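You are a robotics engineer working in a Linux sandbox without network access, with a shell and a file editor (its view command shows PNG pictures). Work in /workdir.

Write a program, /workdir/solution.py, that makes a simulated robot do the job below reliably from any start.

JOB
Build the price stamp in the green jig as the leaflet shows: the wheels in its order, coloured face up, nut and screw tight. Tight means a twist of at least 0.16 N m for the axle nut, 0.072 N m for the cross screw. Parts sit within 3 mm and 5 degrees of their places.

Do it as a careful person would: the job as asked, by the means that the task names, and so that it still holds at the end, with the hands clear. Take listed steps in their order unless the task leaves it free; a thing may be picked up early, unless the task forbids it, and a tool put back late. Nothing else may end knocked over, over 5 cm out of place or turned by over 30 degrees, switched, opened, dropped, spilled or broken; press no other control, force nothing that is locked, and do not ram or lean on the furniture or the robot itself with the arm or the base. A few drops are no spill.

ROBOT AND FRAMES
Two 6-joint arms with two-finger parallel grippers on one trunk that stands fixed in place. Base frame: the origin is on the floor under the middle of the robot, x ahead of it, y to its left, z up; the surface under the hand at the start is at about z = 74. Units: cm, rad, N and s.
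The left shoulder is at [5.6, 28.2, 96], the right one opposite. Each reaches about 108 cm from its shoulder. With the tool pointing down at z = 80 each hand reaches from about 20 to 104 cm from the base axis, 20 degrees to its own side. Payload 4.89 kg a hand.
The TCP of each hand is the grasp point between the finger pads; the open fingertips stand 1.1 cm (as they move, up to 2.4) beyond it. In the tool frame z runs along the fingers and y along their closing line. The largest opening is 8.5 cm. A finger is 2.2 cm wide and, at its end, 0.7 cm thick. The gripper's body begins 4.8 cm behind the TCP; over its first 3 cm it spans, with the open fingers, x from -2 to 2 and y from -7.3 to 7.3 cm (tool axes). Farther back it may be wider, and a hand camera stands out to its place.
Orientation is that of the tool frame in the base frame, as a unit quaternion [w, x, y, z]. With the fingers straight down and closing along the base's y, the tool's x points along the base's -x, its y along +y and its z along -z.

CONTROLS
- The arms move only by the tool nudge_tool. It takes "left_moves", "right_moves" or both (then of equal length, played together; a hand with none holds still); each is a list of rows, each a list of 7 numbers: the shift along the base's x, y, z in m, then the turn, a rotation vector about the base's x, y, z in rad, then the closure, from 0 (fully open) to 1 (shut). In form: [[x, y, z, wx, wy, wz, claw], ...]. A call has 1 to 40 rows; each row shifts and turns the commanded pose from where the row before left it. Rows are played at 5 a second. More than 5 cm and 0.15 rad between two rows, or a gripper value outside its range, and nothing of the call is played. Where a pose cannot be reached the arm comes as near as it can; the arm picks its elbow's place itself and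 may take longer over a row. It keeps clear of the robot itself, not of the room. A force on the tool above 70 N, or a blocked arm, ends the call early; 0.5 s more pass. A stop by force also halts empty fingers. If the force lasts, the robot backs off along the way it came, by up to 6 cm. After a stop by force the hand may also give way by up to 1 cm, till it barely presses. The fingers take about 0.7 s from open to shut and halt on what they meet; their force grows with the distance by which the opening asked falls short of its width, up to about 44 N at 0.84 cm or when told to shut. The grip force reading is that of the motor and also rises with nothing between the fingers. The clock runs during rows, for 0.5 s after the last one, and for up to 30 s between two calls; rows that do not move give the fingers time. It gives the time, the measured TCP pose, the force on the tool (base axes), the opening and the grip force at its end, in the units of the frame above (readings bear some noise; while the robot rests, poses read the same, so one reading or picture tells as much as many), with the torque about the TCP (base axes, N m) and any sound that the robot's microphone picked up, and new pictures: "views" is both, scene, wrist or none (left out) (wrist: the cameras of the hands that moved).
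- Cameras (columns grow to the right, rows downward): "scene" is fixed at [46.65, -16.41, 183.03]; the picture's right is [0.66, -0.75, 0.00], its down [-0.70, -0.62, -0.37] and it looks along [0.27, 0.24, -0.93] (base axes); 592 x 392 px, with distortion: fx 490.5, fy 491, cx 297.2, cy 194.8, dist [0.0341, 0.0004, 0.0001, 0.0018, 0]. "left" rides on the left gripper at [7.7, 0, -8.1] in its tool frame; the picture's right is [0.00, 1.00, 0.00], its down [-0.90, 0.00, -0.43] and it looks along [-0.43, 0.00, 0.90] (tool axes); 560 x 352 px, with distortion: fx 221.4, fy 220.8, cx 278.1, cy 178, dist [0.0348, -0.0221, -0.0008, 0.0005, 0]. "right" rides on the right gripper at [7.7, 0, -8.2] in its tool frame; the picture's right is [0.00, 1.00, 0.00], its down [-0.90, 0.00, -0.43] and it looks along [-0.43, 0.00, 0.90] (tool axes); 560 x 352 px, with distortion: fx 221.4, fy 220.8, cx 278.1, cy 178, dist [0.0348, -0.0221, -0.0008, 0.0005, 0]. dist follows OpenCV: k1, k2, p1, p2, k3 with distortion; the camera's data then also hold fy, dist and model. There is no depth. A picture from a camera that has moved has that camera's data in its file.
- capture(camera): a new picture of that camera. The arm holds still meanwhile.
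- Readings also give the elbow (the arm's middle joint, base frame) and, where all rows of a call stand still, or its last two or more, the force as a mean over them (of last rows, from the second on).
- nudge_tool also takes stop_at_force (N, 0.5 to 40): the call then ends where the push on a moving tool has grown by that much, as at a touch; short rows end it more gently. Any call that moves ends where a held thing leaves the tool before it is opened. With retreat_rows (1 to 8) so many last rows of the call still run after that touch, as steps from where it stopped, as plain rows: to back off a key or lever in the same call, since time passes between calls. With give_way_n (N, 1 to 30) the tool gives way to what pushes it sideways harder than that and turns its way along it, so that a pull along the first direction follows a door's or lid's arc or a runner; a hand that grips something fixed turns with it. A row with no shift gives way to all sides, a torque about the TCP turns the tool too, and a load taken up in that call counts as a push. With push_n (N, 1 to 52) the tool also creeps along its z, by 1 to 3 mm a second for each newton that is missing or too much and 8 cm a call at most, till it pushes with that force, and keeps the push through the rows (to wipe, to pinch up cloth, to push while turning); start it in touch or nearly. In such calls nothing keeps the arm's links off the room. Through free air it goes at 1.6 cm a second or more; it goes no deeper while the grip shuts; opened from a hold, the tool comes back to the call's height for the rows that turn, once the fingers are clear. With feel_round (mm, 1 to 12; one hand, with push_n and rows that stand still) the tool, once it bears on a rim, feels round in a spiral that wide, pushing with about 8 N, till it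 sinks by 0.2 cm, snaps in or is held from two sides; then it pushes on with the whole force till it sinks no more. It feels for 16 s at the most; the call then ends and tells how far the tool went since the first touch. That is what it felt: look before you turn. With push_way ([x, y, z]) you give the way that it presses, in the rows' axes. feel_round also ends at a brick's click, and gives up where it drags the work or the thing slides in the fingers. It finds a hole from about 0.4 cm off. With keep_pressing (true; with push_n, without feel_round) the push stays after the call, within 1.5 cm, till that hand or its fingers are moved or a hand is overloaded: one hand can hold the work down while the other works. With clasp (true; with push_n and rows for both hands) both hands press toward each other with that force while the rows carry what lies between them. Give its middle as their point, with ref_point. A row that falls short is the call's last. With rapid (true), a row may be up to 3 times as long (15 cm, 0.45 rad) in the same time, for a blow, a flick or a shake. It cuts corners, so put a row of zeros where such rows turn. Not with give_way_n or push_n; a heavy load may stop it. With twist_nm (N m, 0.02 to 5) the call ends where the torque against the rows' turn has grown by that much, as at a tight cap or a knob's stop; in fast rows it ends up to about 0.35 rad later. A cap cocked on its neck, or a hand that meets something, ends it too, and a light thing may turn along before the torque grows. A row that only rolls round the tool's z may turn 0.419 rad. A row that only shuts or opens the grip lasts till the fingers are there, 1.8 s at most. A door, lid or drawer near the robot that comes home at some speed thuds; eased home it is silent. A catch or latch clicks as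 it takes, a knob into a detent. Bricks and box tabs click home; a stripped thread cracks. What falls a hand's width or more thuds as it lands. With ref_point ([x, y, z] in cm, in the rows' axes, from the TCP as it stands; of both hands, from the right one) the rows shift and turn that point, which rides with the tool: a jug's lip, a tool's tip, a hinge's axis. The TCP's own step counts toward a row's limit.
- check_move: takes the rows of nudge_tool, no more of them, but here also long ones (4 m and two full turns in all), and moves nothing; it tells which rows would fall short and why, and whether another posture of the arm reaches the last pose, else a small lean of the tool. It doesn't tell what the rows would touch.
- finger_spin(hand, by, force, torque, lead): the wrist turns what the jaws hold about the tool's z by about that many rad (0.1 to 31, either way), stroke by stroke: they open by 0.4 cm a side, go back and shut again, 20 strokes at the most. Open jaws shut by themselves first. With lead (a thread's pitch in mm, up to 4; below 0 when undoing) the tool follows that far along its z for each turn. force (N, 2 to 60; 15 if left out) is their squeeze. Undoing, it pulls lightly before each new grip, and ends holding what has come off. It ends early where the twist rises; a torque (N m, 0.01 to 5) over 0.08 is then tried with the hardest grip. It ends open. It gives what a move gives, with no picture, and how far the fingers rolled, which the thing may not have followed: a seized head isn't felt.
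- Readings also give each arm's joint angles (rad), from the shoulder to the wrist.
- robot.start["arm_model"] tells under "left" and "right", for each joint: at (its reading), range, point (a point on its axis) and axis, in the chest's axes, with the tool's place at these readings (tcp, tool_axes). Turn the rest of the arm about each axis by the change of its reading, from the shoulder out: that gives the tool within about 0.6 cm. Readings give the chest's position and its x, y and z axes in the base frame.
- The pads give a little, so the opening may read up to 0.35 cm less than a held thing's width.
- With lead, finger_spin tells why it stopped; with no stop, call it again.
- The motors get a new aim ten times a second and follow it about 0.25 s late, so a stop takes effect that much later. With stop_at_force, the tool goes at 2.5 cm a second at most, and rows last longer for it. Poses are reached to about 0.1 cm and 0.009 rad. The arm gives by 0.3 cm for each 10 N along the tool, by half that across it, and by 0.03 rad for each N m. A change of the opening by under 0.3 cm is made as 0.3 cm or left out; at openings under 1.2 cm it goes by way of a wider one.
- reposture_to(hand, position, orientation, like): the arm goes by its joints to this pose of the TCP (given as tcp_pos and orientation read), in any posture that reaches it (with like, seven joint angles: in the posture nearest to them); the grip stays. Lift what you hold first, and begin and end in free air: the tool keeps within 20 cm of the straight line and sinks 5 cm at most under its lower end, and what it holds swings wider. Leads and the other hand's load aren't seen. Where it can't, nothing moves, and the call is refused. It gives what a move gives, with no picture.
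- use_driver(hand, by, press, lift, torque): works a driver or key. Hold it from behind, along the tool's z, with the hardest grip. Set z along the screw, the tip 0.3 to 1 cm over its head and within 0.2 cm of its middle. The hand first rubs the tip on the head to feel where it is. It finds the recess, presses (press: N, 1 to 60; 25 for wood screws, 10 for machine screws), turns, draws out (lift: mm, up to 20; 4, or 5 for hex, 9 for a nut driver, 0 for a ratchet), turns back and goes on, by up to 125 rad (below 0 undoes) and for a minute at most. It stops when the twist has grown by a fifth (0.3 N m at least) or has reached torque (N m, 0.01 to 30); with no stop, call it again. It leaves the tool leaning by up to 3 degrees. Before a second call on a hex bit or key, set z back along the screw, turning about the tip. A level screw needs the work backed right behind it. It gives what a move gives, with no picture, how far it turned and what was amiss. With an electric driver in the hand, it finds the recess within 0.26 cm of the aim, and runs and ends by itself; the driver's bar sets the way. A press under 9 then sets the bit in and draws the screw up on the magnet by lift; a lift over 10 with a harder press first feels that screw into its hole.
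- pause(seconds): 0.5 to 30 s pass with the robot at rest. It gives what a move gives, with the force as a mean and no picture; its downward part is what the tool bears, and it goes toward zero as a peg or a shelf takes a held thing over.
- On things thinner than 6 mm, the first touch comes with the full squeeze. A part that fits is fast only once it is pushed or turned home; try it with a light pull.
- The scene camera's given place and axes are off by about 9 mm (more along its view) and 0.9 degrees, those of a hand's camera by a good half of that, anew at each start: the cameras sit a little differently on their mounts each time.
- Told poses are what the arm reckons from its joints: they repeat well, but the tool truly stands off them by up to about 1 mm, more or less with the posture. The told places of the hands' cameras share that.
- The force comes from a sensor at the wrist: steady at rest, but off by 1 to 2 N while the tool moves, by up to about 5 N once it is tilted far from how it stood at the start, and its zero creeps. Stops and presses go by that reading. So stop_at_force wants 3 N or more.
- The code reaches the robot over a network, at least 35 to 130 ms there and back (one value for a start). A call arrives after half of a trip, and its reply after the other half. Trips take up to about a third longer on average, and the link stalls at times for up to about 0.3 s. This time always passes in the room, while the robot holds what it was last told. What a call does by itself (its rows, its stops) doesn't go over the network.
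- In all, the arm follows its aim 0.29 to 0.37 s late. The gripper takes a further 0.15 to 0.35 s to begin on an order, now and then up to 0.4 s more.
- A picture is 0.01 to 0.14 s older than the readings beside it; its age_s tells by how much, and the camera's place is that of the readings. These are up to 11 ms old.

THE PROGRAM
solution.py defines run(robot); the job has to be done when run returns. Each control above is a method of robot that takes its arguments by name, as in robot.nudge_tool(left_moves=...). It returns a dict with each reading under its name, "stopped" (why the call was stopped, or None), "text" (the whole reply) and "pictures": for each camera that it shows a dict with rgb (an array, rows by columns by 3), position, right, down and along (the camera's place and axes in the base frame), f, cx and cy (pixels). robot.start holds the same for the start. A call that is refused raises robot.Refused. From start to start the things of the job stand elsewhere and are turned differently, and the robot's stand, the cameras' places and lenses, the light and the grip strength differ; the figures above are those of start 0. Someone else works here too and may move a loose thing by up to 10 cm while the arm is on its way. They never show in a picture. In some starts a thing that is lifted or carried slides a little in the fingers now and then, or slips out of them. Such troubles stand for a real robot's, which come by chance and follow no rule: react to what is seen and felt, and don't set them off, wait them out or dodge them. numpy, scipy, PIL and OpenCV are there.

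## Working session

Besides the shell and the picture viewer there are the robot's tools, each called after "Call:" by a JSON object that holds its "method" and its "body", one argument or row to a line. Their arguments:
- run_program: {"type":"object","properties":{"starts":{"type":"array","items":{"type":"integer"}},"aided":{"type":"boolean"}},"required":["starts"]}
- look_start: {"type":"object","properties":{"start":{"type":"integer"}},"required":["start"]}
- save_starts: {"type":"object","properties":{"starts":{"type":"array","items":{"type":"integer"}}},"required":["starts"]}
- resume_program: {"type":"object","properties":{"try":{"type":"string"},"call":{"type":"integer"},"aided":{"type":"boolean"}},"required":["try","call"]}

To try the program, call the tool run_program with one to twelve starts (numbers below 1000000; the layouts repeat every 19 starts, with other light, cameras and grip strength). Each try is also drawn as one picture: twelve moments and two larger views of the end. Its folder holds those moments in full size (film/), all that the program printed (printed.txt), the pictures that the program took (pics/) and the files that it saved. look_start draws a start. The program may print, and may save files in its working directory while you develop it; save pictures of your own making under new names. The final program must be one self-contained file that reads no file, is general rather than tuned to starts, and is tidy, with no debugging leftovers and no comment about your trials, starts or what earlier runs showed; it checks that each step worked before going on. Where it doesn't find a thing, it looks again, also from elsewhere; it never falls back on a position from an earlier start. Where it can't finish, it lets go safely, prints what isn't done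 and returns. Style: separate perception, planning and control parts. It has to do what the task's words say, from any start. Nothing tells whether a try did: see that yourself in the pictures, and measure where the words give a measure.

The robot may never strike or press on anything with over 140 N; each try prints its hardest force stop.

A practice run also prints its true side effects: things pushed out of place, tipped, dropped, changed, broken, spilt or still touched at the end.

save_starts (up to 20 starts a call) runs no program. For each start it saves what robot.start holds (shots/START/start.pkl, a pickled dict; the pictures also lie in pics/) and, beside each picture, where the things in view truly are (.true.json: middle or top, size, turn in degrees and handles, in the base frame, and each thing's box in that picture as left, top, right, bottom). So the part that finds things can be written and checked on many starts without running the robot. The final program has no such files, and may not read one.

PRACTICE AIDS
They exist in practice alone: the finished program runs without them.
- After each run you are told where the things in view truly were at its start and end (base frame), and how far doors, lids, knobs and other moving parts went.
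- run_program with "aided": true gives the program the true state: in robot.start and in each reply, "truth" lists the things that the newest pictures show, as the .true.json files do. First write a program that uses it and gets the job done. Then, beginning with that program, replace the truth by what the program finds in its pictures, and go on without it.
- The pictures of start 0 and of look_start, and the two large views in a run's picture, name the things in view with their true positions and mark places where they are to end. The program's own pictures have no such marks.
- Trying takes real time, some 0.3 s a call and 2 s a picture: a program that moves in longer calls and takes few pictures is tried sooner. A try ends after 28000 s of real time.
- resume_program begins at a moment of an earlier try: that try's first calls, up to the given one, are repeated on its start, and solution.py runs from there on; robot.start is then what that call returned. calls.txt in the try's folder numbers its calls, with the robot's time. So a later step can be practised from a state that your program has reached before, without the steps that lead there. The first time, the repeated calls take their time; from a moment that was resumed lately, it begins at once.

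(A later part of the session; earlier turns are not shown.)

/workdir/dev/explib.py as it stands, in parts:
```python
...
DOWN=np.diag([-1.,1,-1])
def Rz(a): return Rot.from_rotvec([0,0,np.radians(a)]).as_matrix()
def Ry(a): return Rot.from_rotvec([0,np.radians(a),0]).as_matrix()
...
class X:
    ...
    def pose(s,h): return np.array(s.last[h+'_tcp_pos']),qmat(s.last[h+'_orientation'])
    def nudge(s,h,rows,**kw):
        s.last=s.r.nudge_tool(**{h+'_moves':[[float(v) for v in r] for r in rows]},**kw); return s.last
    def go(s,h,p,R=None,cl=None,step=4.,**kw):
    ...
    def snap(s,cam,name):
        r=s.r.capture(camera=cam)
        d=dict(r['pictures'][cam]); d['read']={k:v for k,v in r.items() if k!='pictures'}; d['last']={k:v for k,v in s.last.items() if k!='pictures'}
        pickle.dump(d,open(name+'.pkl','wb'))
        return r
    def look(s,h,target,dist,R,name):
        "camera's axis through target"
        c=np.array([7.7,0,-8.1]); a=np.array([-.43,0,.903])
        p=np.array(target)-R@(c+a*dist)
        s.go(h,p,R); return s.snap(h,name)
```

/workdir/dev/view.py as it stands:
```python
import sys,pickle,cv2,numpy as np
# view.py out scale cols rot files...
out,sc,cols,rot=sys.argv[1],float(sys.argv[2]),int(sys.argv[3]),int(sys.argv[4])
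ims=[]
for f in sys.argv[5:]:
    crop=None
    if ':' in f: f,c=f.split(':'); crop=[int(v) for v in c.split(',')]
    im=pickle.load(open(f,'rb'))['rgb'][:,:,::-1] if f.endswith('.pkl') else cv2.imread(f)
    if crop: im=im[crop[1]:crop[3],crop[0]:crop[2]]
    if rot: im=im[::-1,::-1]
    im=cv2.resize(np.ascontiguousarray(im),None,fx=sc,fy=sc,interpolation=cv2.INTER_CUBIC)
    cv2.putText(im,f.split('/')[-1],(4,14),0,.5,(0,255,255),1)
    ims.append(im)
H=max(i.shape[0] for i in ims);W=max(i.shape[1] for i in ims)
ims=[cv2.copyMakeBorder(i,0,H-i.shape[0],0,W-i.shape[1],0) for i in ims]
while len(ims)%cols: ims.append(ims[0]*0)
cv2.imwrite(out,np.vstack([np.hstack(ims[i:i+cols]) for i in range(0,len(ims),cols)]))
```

View /workdir/tmp/a.png

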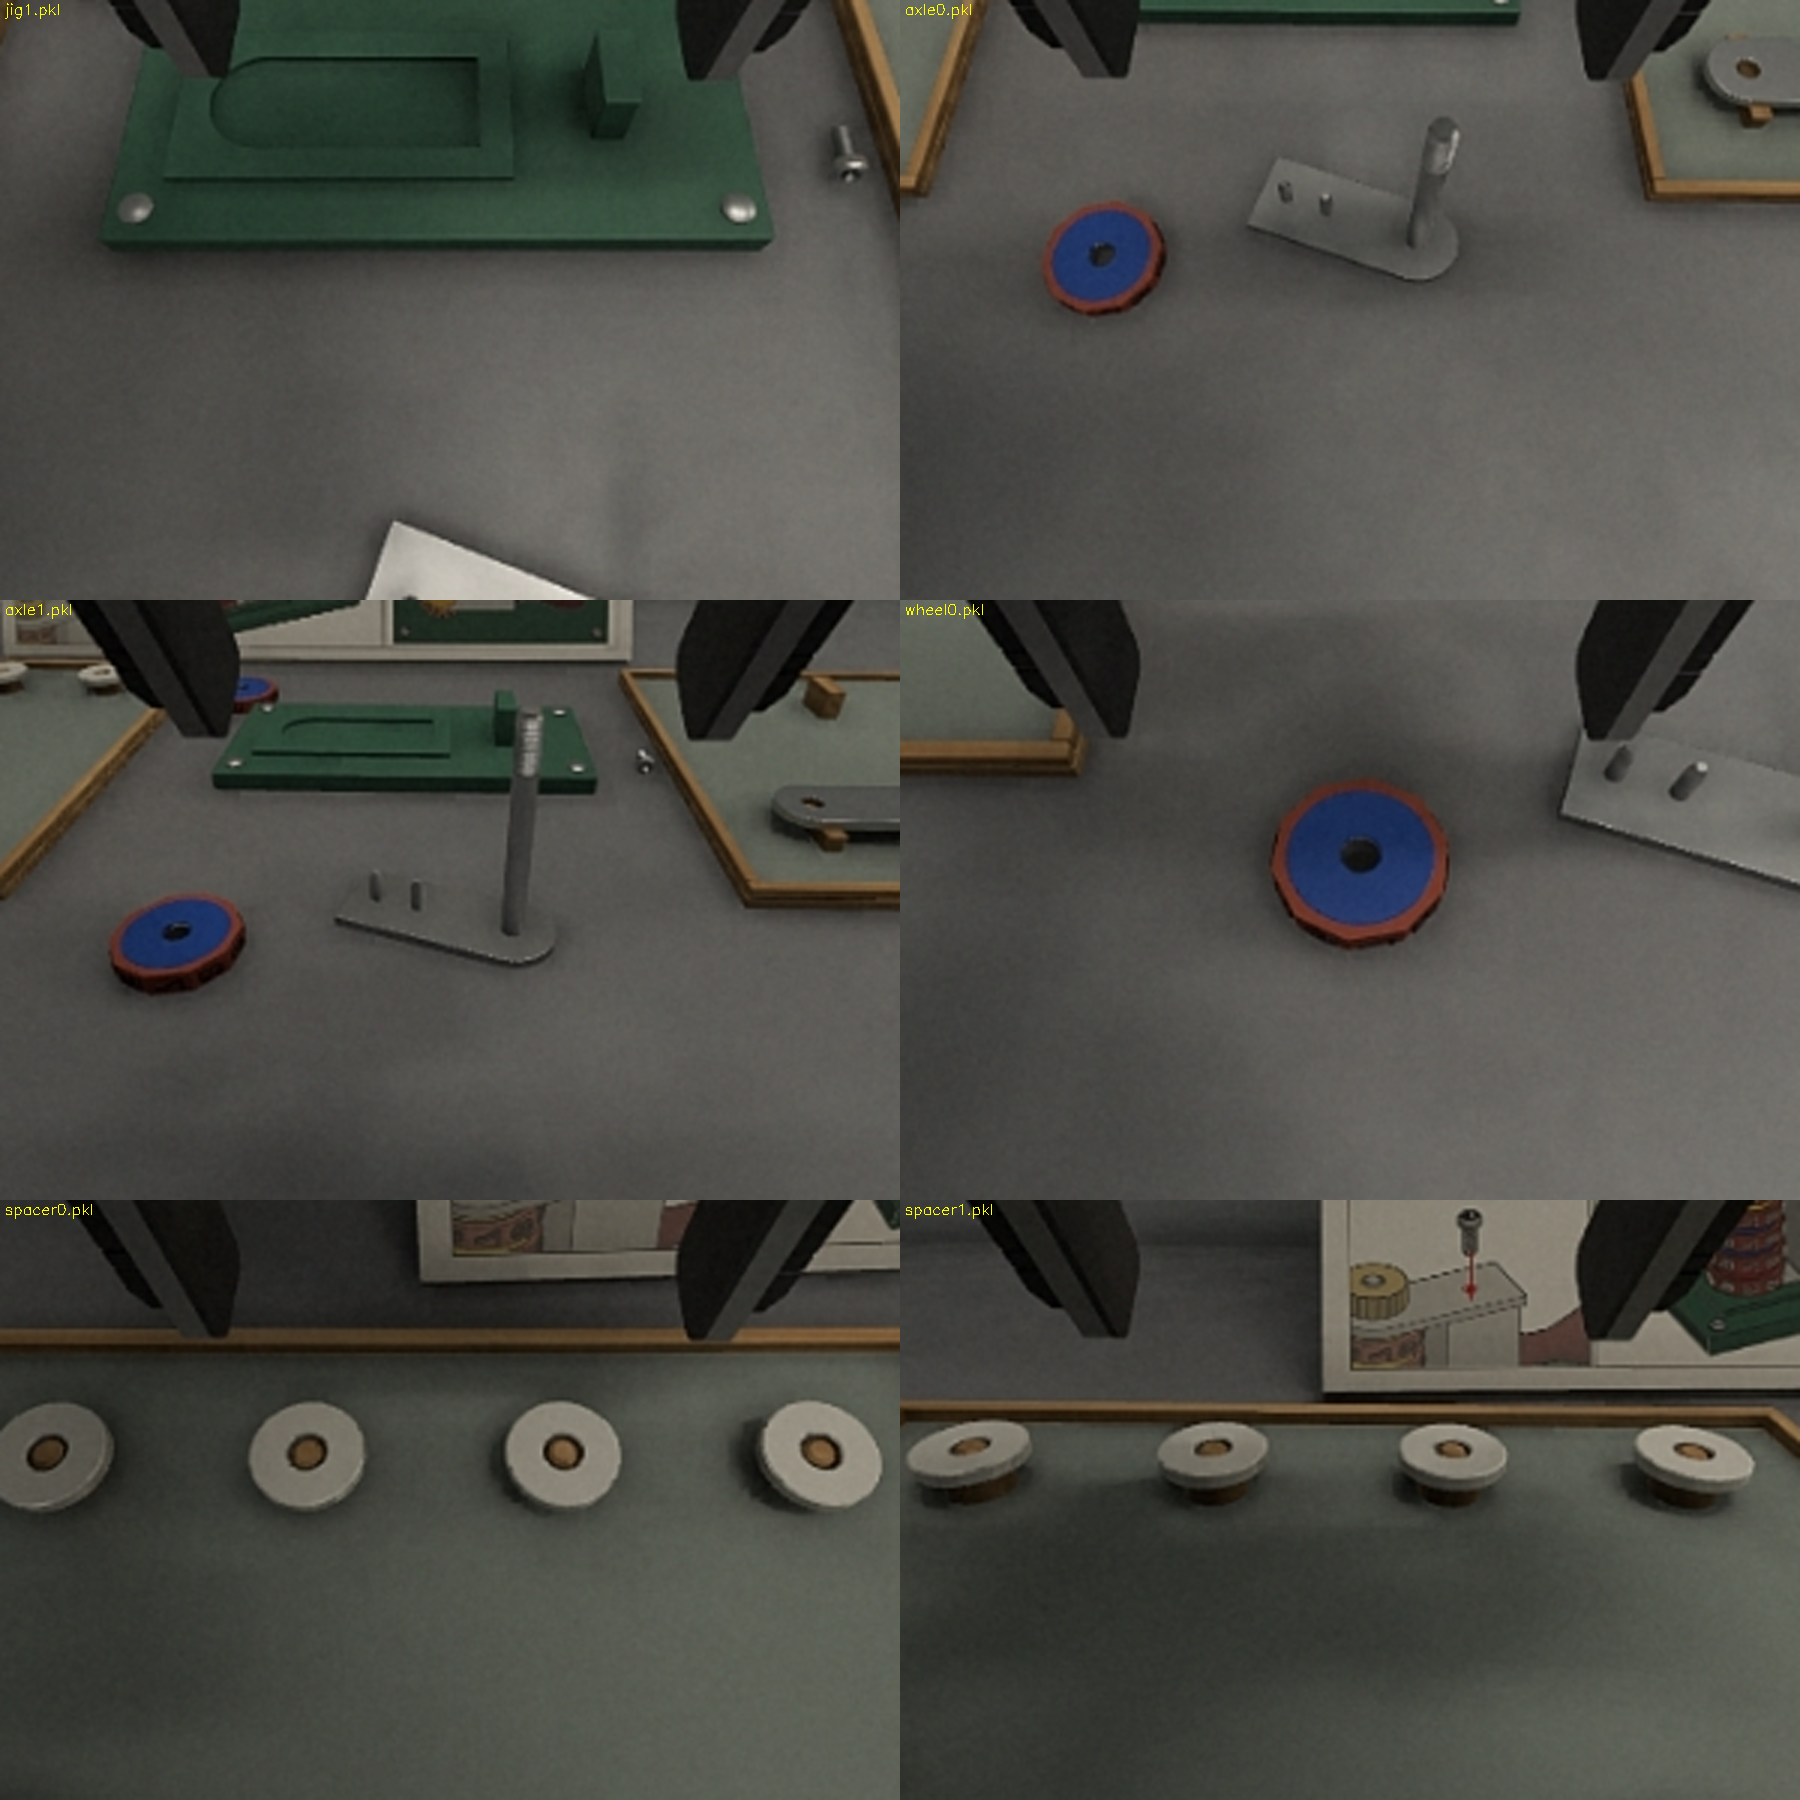

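View /workdir/tmp/b.png

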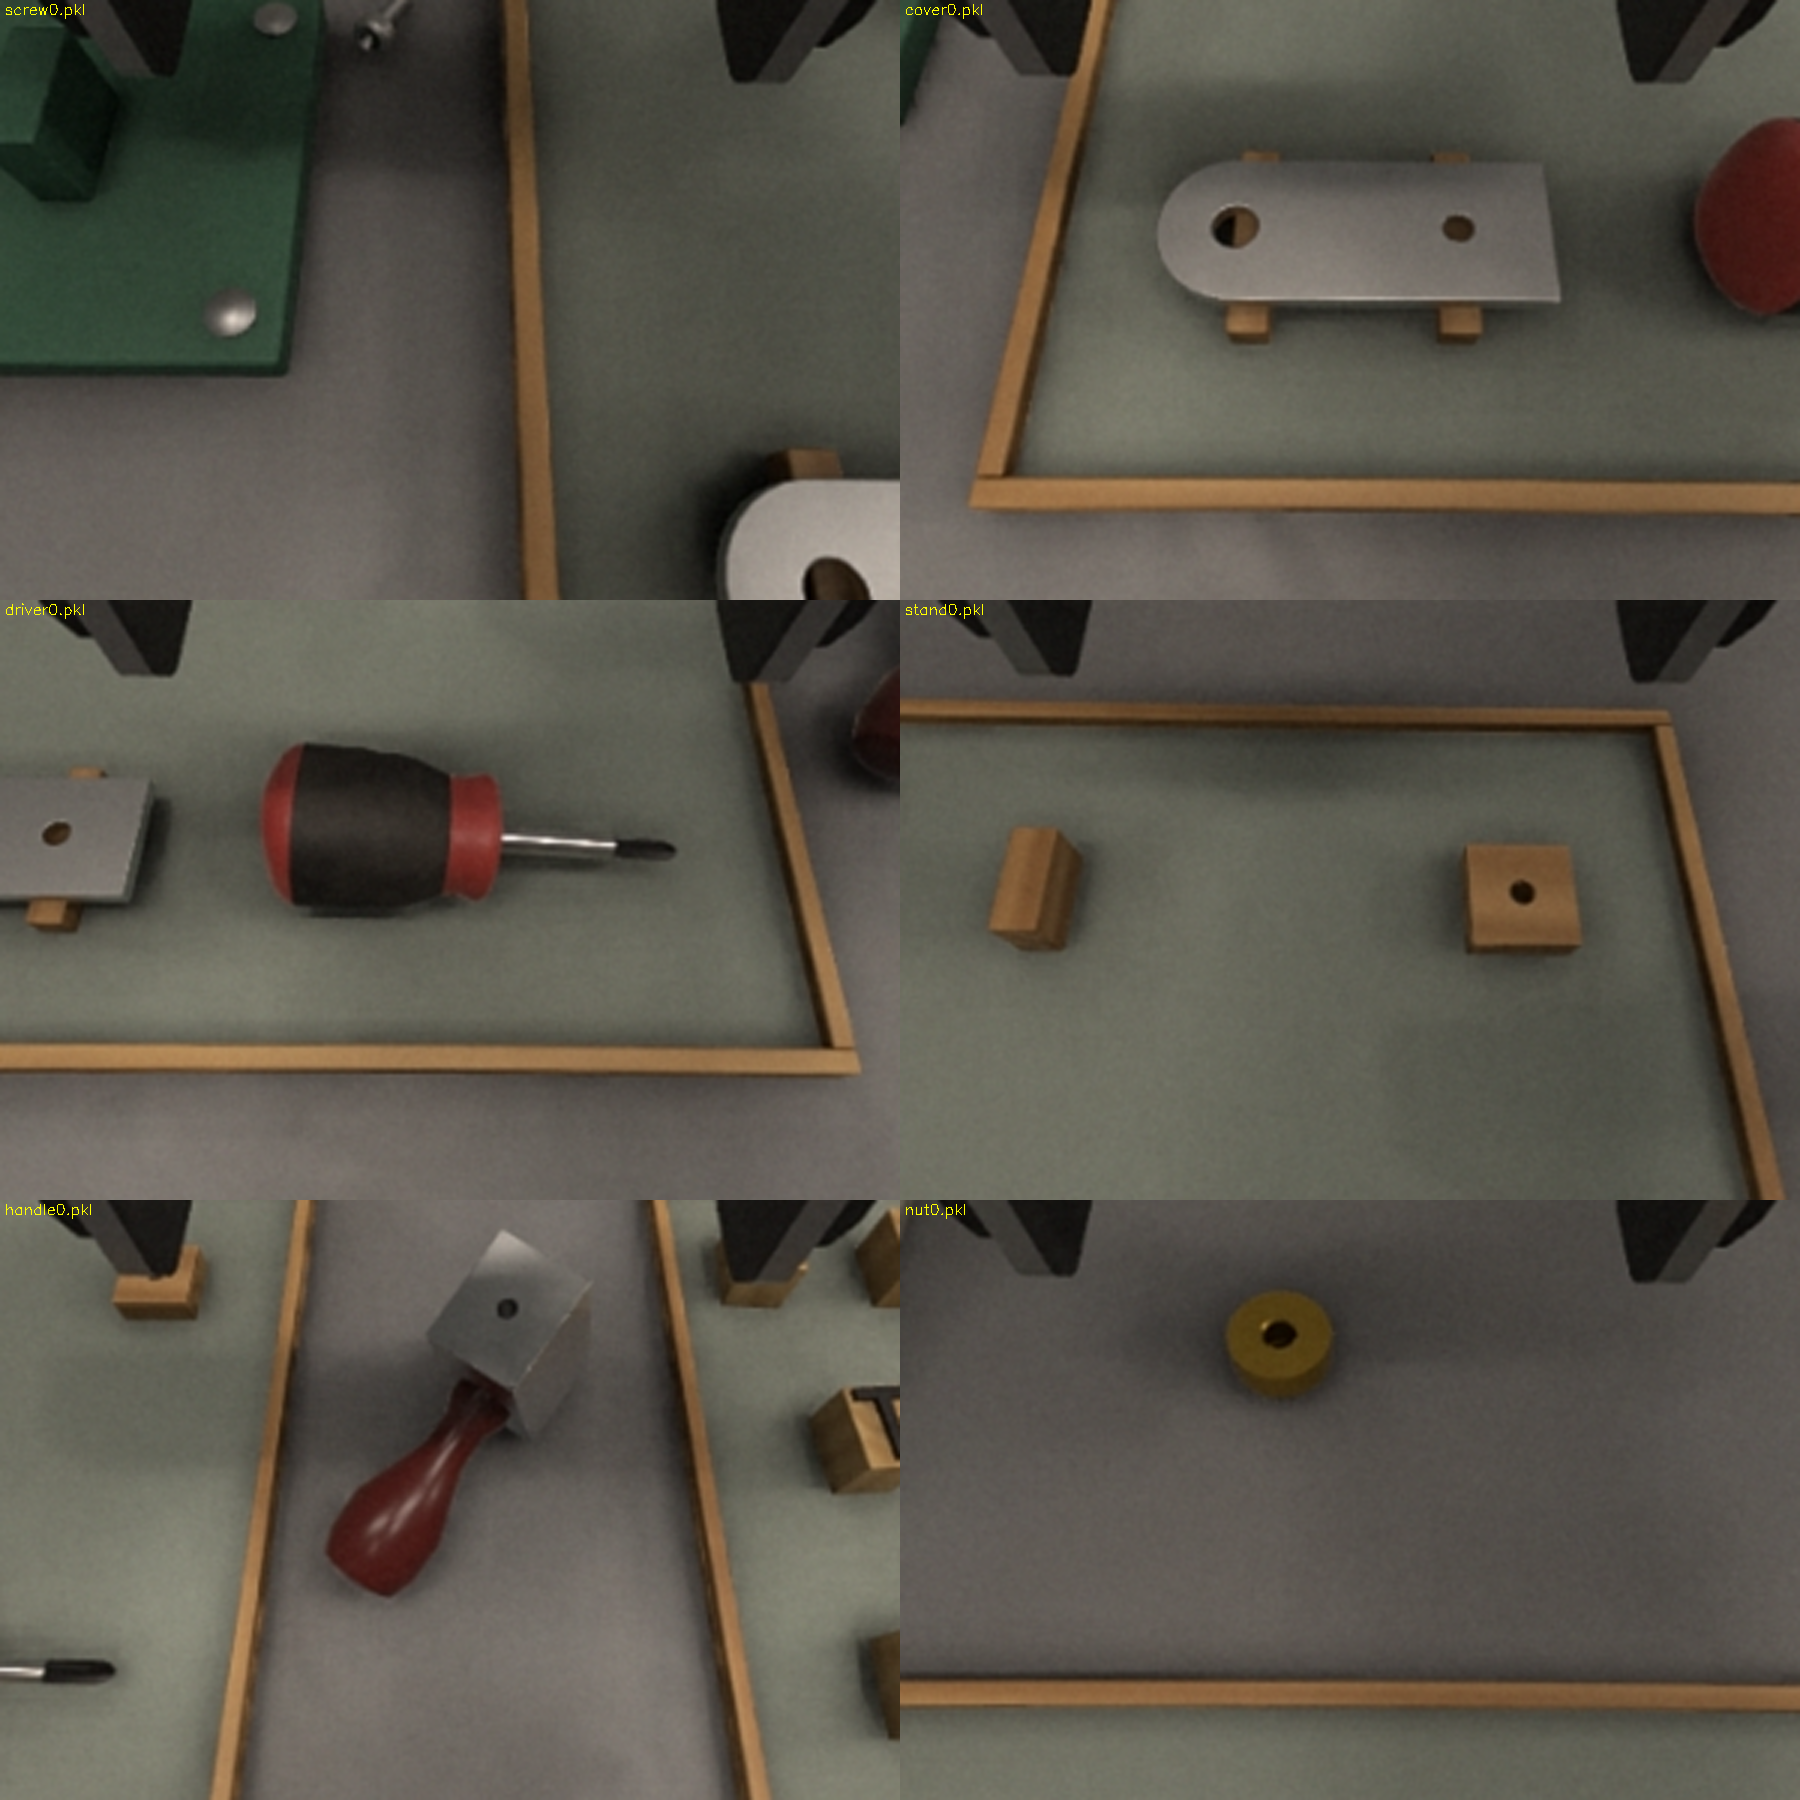

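```bash
cd /workdir; cat dev/explib.py > solution.py; cat >> solution.py <<'E'
def run(robot):
    x=X(robot)
    x.go('left',[55,40,100],DOWN)
    J=[78.5,3.5,75]
    def around(h,T,name,lst):
        for i,(yaw,tilt,d) in enumerate(lst):
            x.look(h,T,d,Rz(yaw)@Ry(-tilt)@DOWN,f'{name}{i}')
    def up(h,z=92):
        p,R=x.pose(h); x.go(h,[p[0],p[1],max(z,p[2])])
    around('right',J,'rj',[(0,0,30),(0,0,22),(0,-20,22),(0,25,24),(45,0,22),(90,0,22),(90,-15,24),(-45,0,22),(-90,0,22),(-90,15,24),(0,0,24)])
    around('right',[66.3,1.4,77],'ra',[(0,0,21),(60,15,21),(110,0,21),(150,-10,21),(0,40,20),(-60,15,21),(-110,0,21),(0,-20,20)])
    up('right')
    around('right',[72.3,-16,75.5],'rc',[(0,0,18),(0,0,14),(0,40,17),(-70,10,16),(0,-20,16),(70,10,18)])
    up('right')
    around('right',[78.2,-40.8,77],'rh',[(0,0,20),(53,40,19),(100,20,20),(143,0,20),(-37,20,20),(-110,10,20),(0,-20,20)])
    up('right')
    x.go('right',[60,-40,100],DOWN)
    r=x.nudge('right',[[0,0,0,0,0,0,1]]); print(r['text']); x.snap('right','rclosed')
    around('left',J,'lj',[(0,0,30),(0,0,22),(0,-20,22),(0,25,24),(45,0,22),(90,0,22),(90,-15,24),(-45,0,22),(-90,0,22),(-90,15,24),(0,0,24)])
    up('left')
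    around('left',[54.4,20.3,74.9],'lw',[(0,0,18),(0,0,13.5),(0,40,16),(-70,0,14),(0,-20,15),(70,0,14)])
    up('left')
    around('left',[86.4,30,75.5],'ls',[(0,0,18),(0,0,13.5),(0,40,16),(-70,0,15)])
    up('left')
E

```

```text
(no output)
```

Call:
{"method": "run_program", "body": {
  "starts": [0]
}}

```text
start 0: the program ran to its end; ended at 143 s after 116 calls; force stops 0; side effects: none; picture: runs/003_start0/film.png
truly, at the start (base frame, cm): axle plate middle [66.3, 1.4, 78.2], turned 71.0 degrees; handle block middle [78.2, -40.8, 76.5], turned 143.0 degrees; cover plate middle [72.3, -16.0, 75.5], turned -90.0 degrees; type wheel middle [54.4, 20.3, 74.4], turned -22.0 degrees; spacer middle [86.4, 39.2, 75.5], turned -90.0 degrees; type wheel middle [86.4, 13.9, 74.4], turned -33.0 degrees; spacer middle [86.4, 33.4, 75.5], turned -90.0 degrees; type wheel middle [64.8, 10.4, 74.4], turned -62.0 degrees; spacer middle [86.4, 27.6, 75.5], turned -90.0 degrees; type wheel middle [75.6, 25.6, 74.9], turned 166.0 degrees; spacer middle [86.4, 21.8, 75.5], turned -90.0 degrees; type wheel middle [77.1, 38.5, 74.9], turned -127.0 degrees; axle nut middle [98.8, -22.4, 74.7], turned 62.0 degrees; cross screw middle [78.6, -8.4, 74.3], turned -65.0 degrees; stubby screwdriver middle [72.3, -27.5, 76.1], turned -90.0 degrees; frame tray middle [78.8, -22.5, 75.1], turned -90.0 degrees
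truly, at the end (base frame, cm): axle plate middle [66.3, 1.4, 78.2], turned 71.0 degrees; handle block middle [78.2, -40.8, 76.5], turned 143.0 degrees; cover plate middle [72.3, -16.0, 75.5], turned -90.0 degrees; type wheel middle [54.4, 20.3, 74.4], turned -22.0 degrees; spacer middle [86.4, 39.2, 75.5], turned -90.0 degrees; type wheel middle [86.4, 13.9, 74.4], turned -33.0 degrees; spacer middle [86.4, 33.4, 75.5], turned -90.0 degrees; type wheel middle [64.8, 10.4, 74.4], turned -62.0 degrees; spacer middle [86.4, 27.6, 75.5], turned -90.0 degrees; type wheel middle [75.6, 25.6, 74.9], turned 166.0 degrees; spacer middle [86.4, 21.8, 75.5], turned -90.0 degrees; type wheel middle [77.1, 38.5, 74.9], turned -127.0 degrees; axle nut middle [98.8, -22.4, 74.7], turned 62.0 degrees; cross screw middle [78.6, -8.4, 74.3], turned -65.0 degrees; type wheel tray middle [78.8, 30.5, 74.8], turned -90.0 degrees; price stamp leaflet middle [102.5, 10.3, 87.3], turned -88.0 degrees
go left [77.26  2.26 86.77] err [ 0.045 -0.035  0.014] [0.0092 0.0038 0.0031] t 102.3 stop None F [-0.4, -1.0, -0.8] op 8.51
go left [78.5   1.74 86.77] err [ 0.04  -0.01   0.054] [-0.     -0.0028 -0.0014] t 104.3 stop None F [-0.3, -0.5, -0.6] op 8.51
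go left [78.5   4.48 88.79] err [-0.07  -0.002 -0.058] [ 0.0038 -0.0002 -0.0014] t 105.5 stop None F [-0.8, -0.5, -0.7] op 8.51
go left [77.26  4.74 86.77] err [ 0.035  0.065 -0.046] [ 0.0015  0.0037 -0.0005] t 109.8 stop None F [-0.1, -0.6, -0.4] op 8.51
go left [78.5   5.26 86.77] err [-0.03   0.     0.044] [ 0.0042  0.0042 -0.0028] t 111.8 stop None F [-0.2, -0.8, -0.2] op 8.51
go left [78.5   9.54 87.43] err [ 0.03  -0.073 -0.041] [-0.002  -0.0052  0.0035] t 113.3 stop None F [-0.2, -0.9, -0.6] op 8.51
go left [75.88  3.5  88.57] err [ 0.01   0.03  -0.032] [-0.004 -0.002  0.   ] t 116.5 stop None F [0.3, 0.1, 0.0] op 8.51
go left [75.89  3.53 92.  ] err [-0.03 -0.06  0.05] [-0.002 -0.002 -0.002] t 117.5 stop None F [-0.5, -0.3, -0.2] op 8.51
go left [54.36 20.3  83.05] err [-0.01   0.05   0.026] [-0.002  0.002  0.006] t 119.9 stop None F [0.3, -0.7, -0.3] op 8.51
go left [56.3  20.3  78.99] err [ 0.005 -0.05   0.029] [0.006 0.002 0.   ] t 121.1 stop None F [0.0, -1.0, -0.1] op 8.51
go left [50.95 20.3  80.29] err [0.002 0.05  0.04 ] [0.0038 0.0002 0.0014] t 123.2 stop None F [1.8, -1.4, -2.0] op 8.51
go left [54.97 18.72 79.44] err [-0.005 -0.001 -0.022] [ 0.0013  0.0089 -0.0064] t 126.0 stop None F [-0.4, -0.3, -0.3] op 8.51
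go left [57.44 20.3  79.59] err [-0.037 -0.01   0.001] [ 0.0073 -0.0033  0.0068] t 128.8 stop None F [-1.1, -0.3, 1.1] op 8.51
go left [54.97 21.88 79.44] err [ 0.025  0.001 -0.082] [-0.0011  0.0016 -0.0063] t 131.5 stop None F [0.5, -0.5, -0.3] op 8.51
go left [55.   21.88 92.  ] err [-0.02  0.02  0.04] [ 0.0011 -0.0016 -0.    ] t 133.1 stop None F [0.1, -0.6, -0.6] op 8.51
go left [86.36 30.   83.65] err [ 0.08   0.07  -0.024] [0.002 0.004 0.002] t 135.7 stop None F [-0.1, -0.5, -0.1] op 8.51
go left [88.3  30.   79.59] err [-0.065 -0.05   0.009] [-0.004 -0.006  0.004] t 136.9 stop None F [0.2, -0.5, -0.1] op 8.51
go left [82.95 30.   80.89] err [0.042 0.04  0.05 ] [ 0.0026  0.0047 -0.0012] t 138.8 stop None F [1.7, -1.6, -2.2] op 8.51
go left [86.83 28.83 80.94] err [-0.028 -0.035  0.025] [-0.0039 -0.0021 -0.0037] t 141.7 stop None F [-0.4, -0.2, -0.3] op 8.51
go left [86.8  28.79 92.  ] err [-0.03  0.04 -0.09] [0.0028 0.0005 0.0028] t 143.2 stop None F [0.2, -0.2, -0.6] op 8.51
```

```bash
cd /workdir; R=runs/003_start0; grep -A22 '^t:' $R/printed.txt | head -24; python3 dev/view.py tmp/a.png 1 3 1 $R/rj{0,1,2,3,4,5,6,7,8,9}.pkl $R/rclosed.pkl $R/lj1.pkl;  python3 dev/view.py tmp/b.png 2.2 4 1 $R/ra{0,1,2,3,4,5,6,7}.pkl:180,70,380,270 $R/rh{0,1,2,3,4,5,6}.pkl:180,70,380,270 $R/rc2.pkl:180,70,380,270
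```

```text
t: 92.0
left_tcp_pos: [55.04, 40.04, 100.06]
left_orientation: [0.0, 0.0, 1.0, 0.0]
left_wrist_force: [-0.3, -0.4, 0.1]
left_mean force: [-0.13, -0.37, 0.09]
left_torque: [0.07, -0.02, 0.0]
left_opening: 8.51
left_gripper_force: 0.1
left_joint angles: [-0.237, 0.016, 0.0, 1.927, 1.943, 1.571, -0.236]
left_elbow: [6.8, 41.51, 138.5]
right_tcp_pos: [60.03, -40.01, 100.02]
right_orientation: [0.001, 0.001, 1.0, -0.001]
right_wrist_force: [0.3, -0.2, -0.1]
right_mean force: [0.17, -0.15, 0.06]
right_torque: [0.03, 0.05, -0.02]
right_opening: 0.0
right_gripper_force: 33.5
right_joint angles: [-0.213, 0.134, 0.0, 1.799, 1.937, 1.573, -0.211]
right_elbow: [11.69, -42.49, 138.07]
right joints allow a turn about the tool's z of: [3.142, -2.793]
chest position: [0.02, -0.01, 95.99]
chest axes: [[1.0, 0.0, 0.0], [0.0, 1.0, 0.0], [0.0, 0.0, 1.0]]
go left [73.3   3.5  93.99] err [-0.05 -0.02 -0.06] [0.002 0.002 0.   ] t 95.1 stop None F [0.3, -0.6, -0.1] op 8.51
```

View /workdir/tmp/a.png

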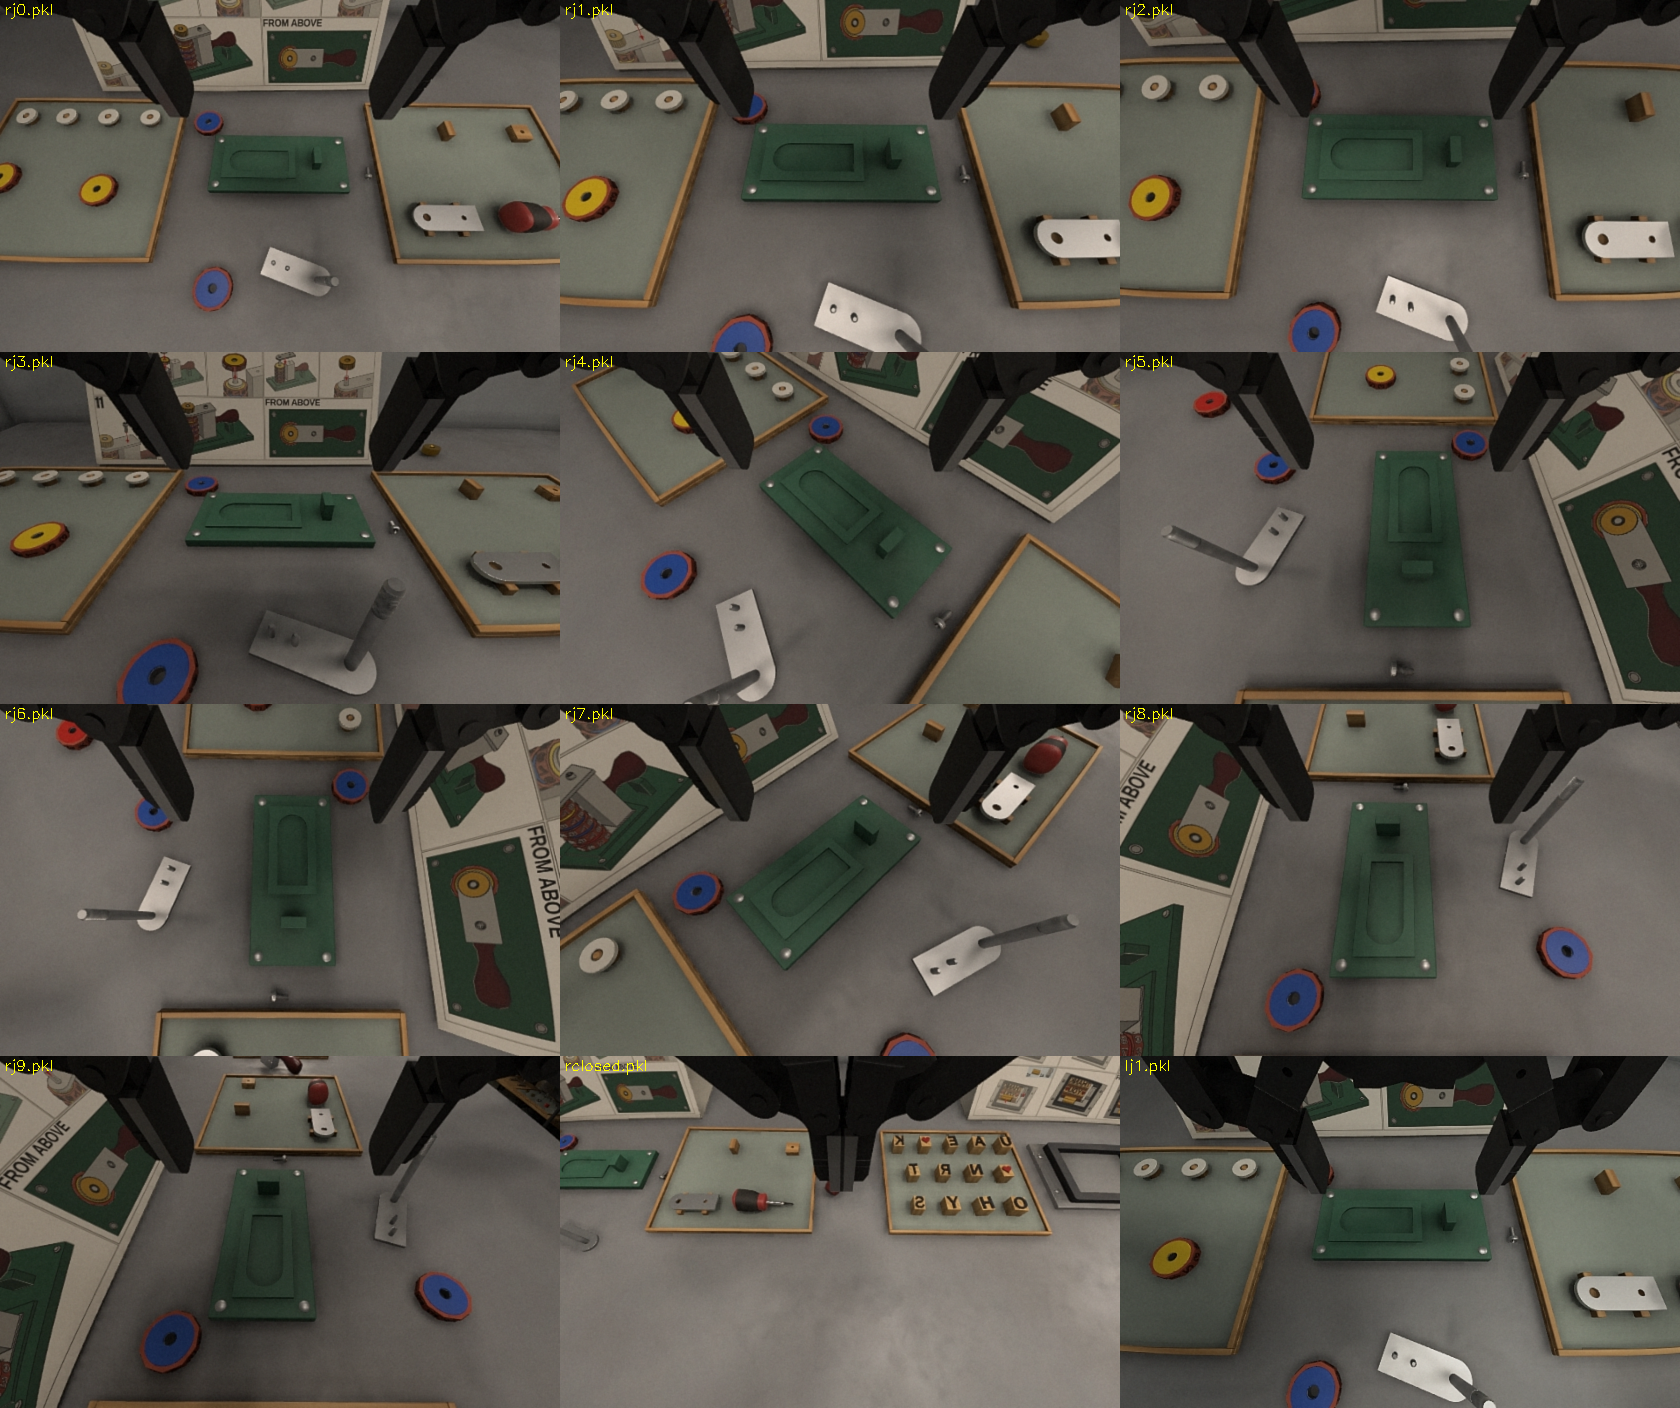

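View /workdir/tmp/b.png

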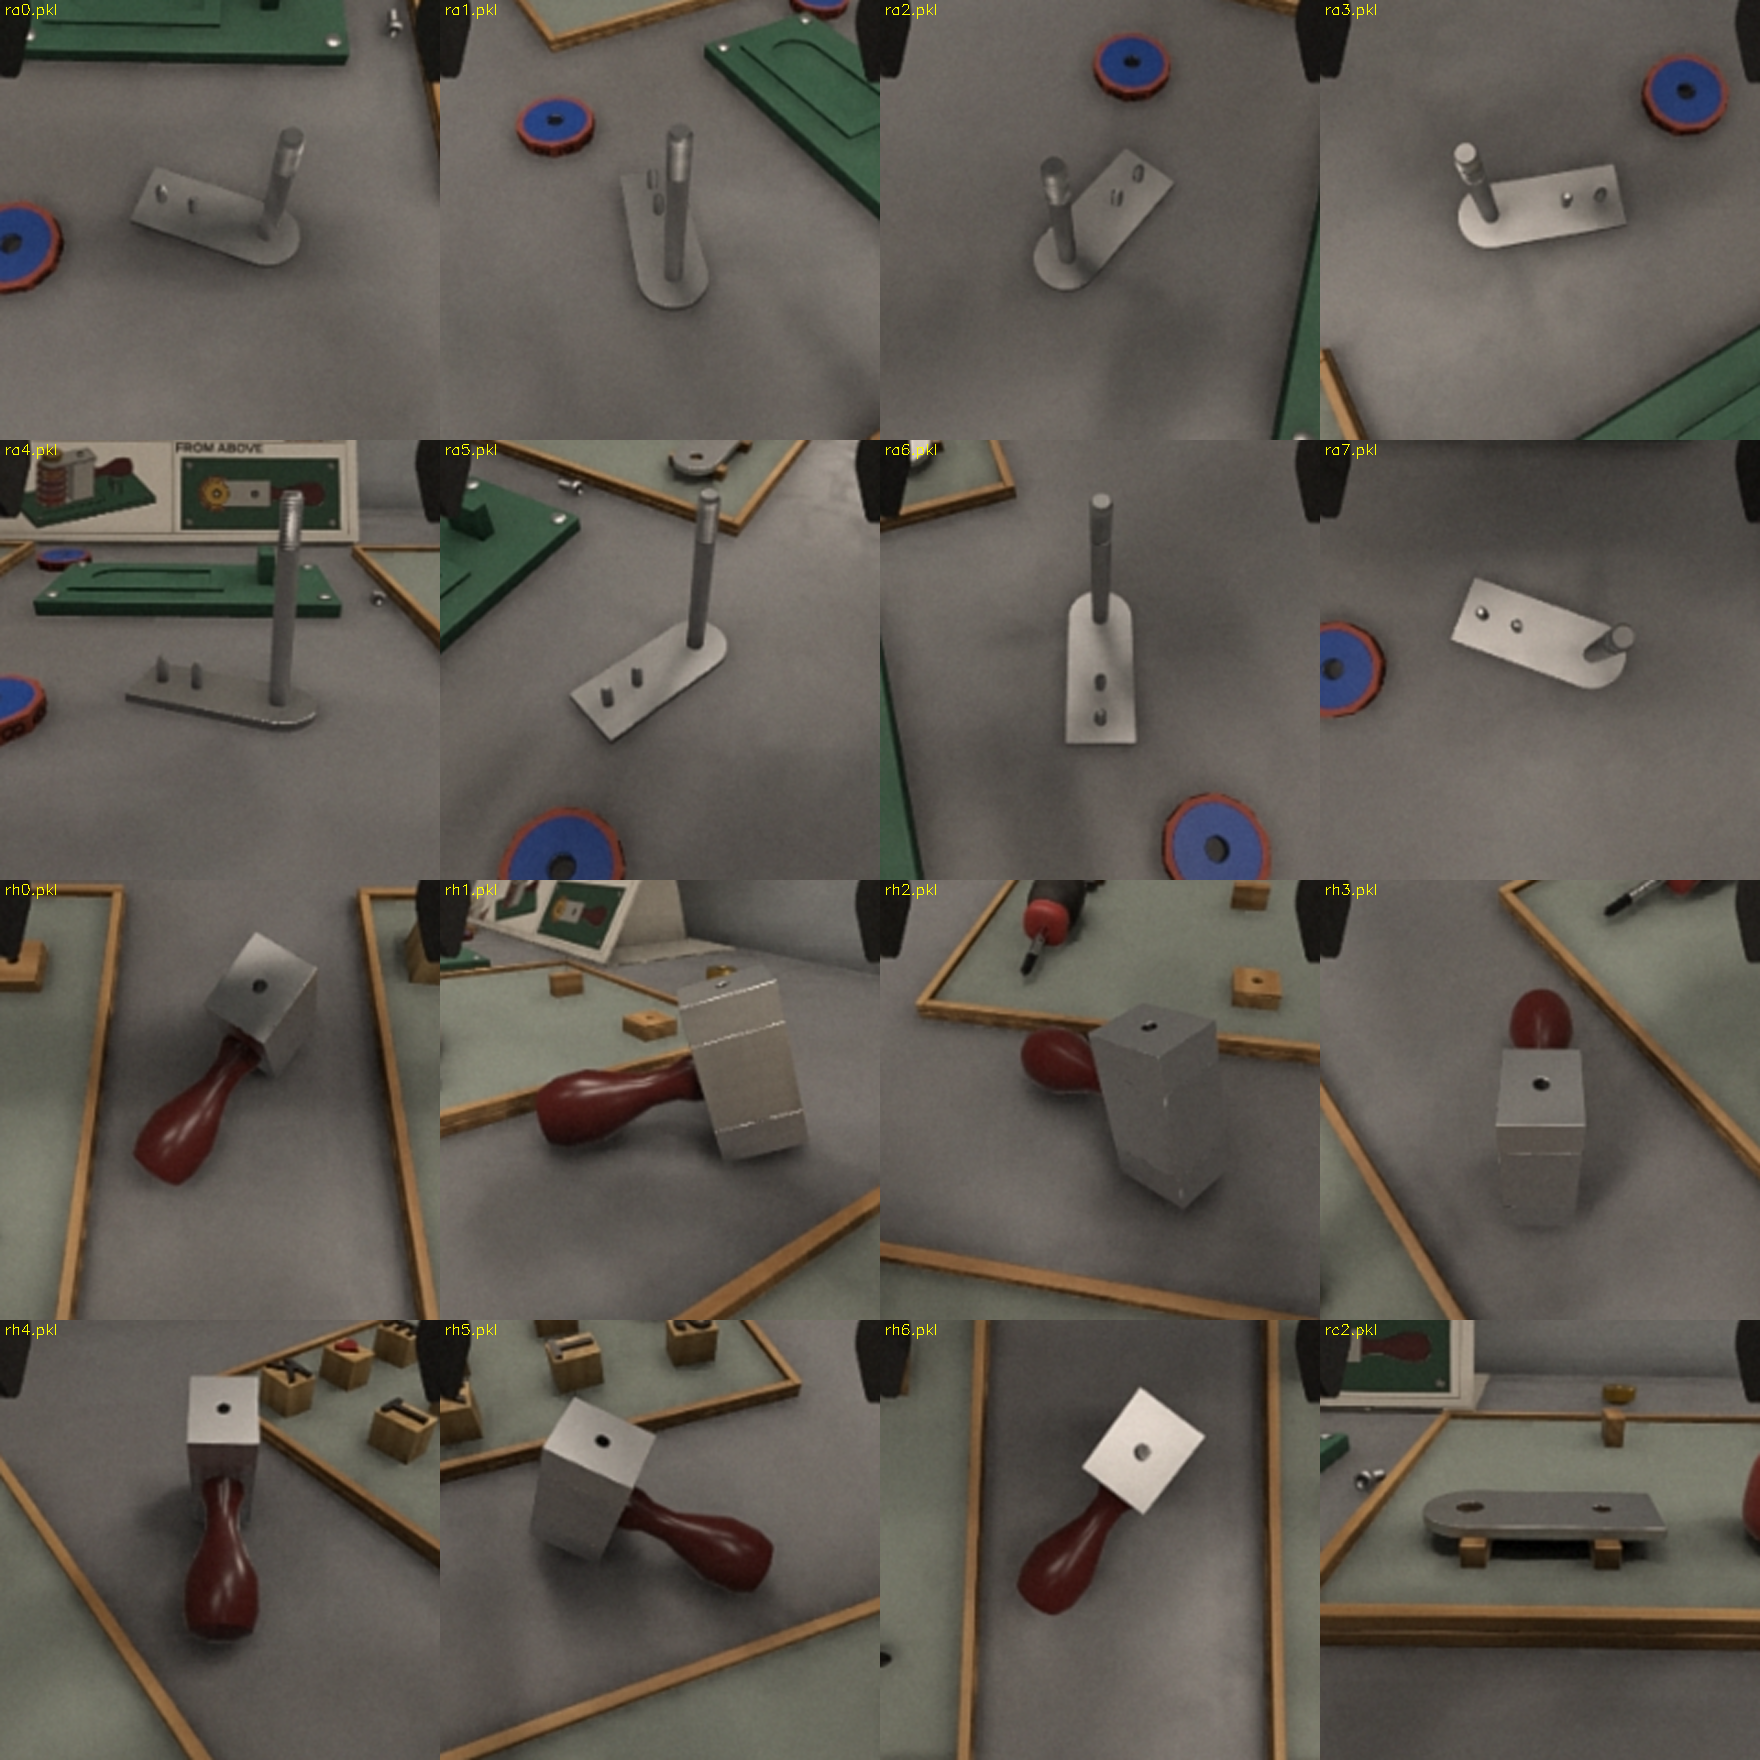

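```bash
cd /workdir; cat dev/explib.py > solution.py; cat >> solution.py <<'E'
def run(robot):
    x=X(robot); h='right'
    x.go(h,[55,-20,80],DOWN)
    def st(tag):
        r=x.last; print(tag,r[h+'_tcp_pos'],r[h+'_orientation'],r[h+'_wrist_force'],r.get(h+'_mean force'),r[h+'_torque'],r[h+'_opening'],r[h+'_gripper_force'],r['t'],r['stopped'])
    for i in range(3): x.nudge(h,[[0]*7]); st('zero')
    for i in range(8): x.nudge(h,[[.0002,0,0,0,0,0,0]]); st('x+.02')
    for i in range(8): x.nudge(h,[[-.0002,0,0,0,0,0,0]]); st('x-.02')
    for i in range(5): x.nudge(h,[[0,.0005,0,0,0,0,0]]); st('y+.05')
    for i in range(5): x.nudge(h,[[0,-.0005,0,0,0,0,0]]); st('y-.05')
    for i in range(3): x.last=robot.pause(seconds=1); st('pause')
    for i in range(4): x.nudge(h,[[0,0,-.005,0,0,0,0]]); st('z-.5')
    for i in range(2): x.nudge(h,[[0,0,.002,0,0,0,0]]*5); st('z+1')
    for i in range(2): x.nudge(h,[[0,0,-.002,0,0,0,0]]*5); st('z-1')
    for c in (0,.2,.4,.5,.6,.7,.8,.9,1):
        x.cl[h]=c
        x.go(h,[55,-20,77.2],DOWN); x.nudge(h,[[0,0,0,0,0,0,c]]*3); st(f'cl {c}')
        x.snap(h,f'cl{int(c*10)}')
        x.nudge(h,[[0,0,-.001,0,0,0,c]]*30,stop_at_force=4); st('touch')
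        if c==0: print(x.last['text'])
        x.last=robot.pause(seconds=1); st('pause')
    x.go(h,[55,-20,85],DOWN)
    r=robot.check_move(right_moves=[[.5,0,-.08,0,0,0,0]]); print(r)
E

```

```text
(no output)
```

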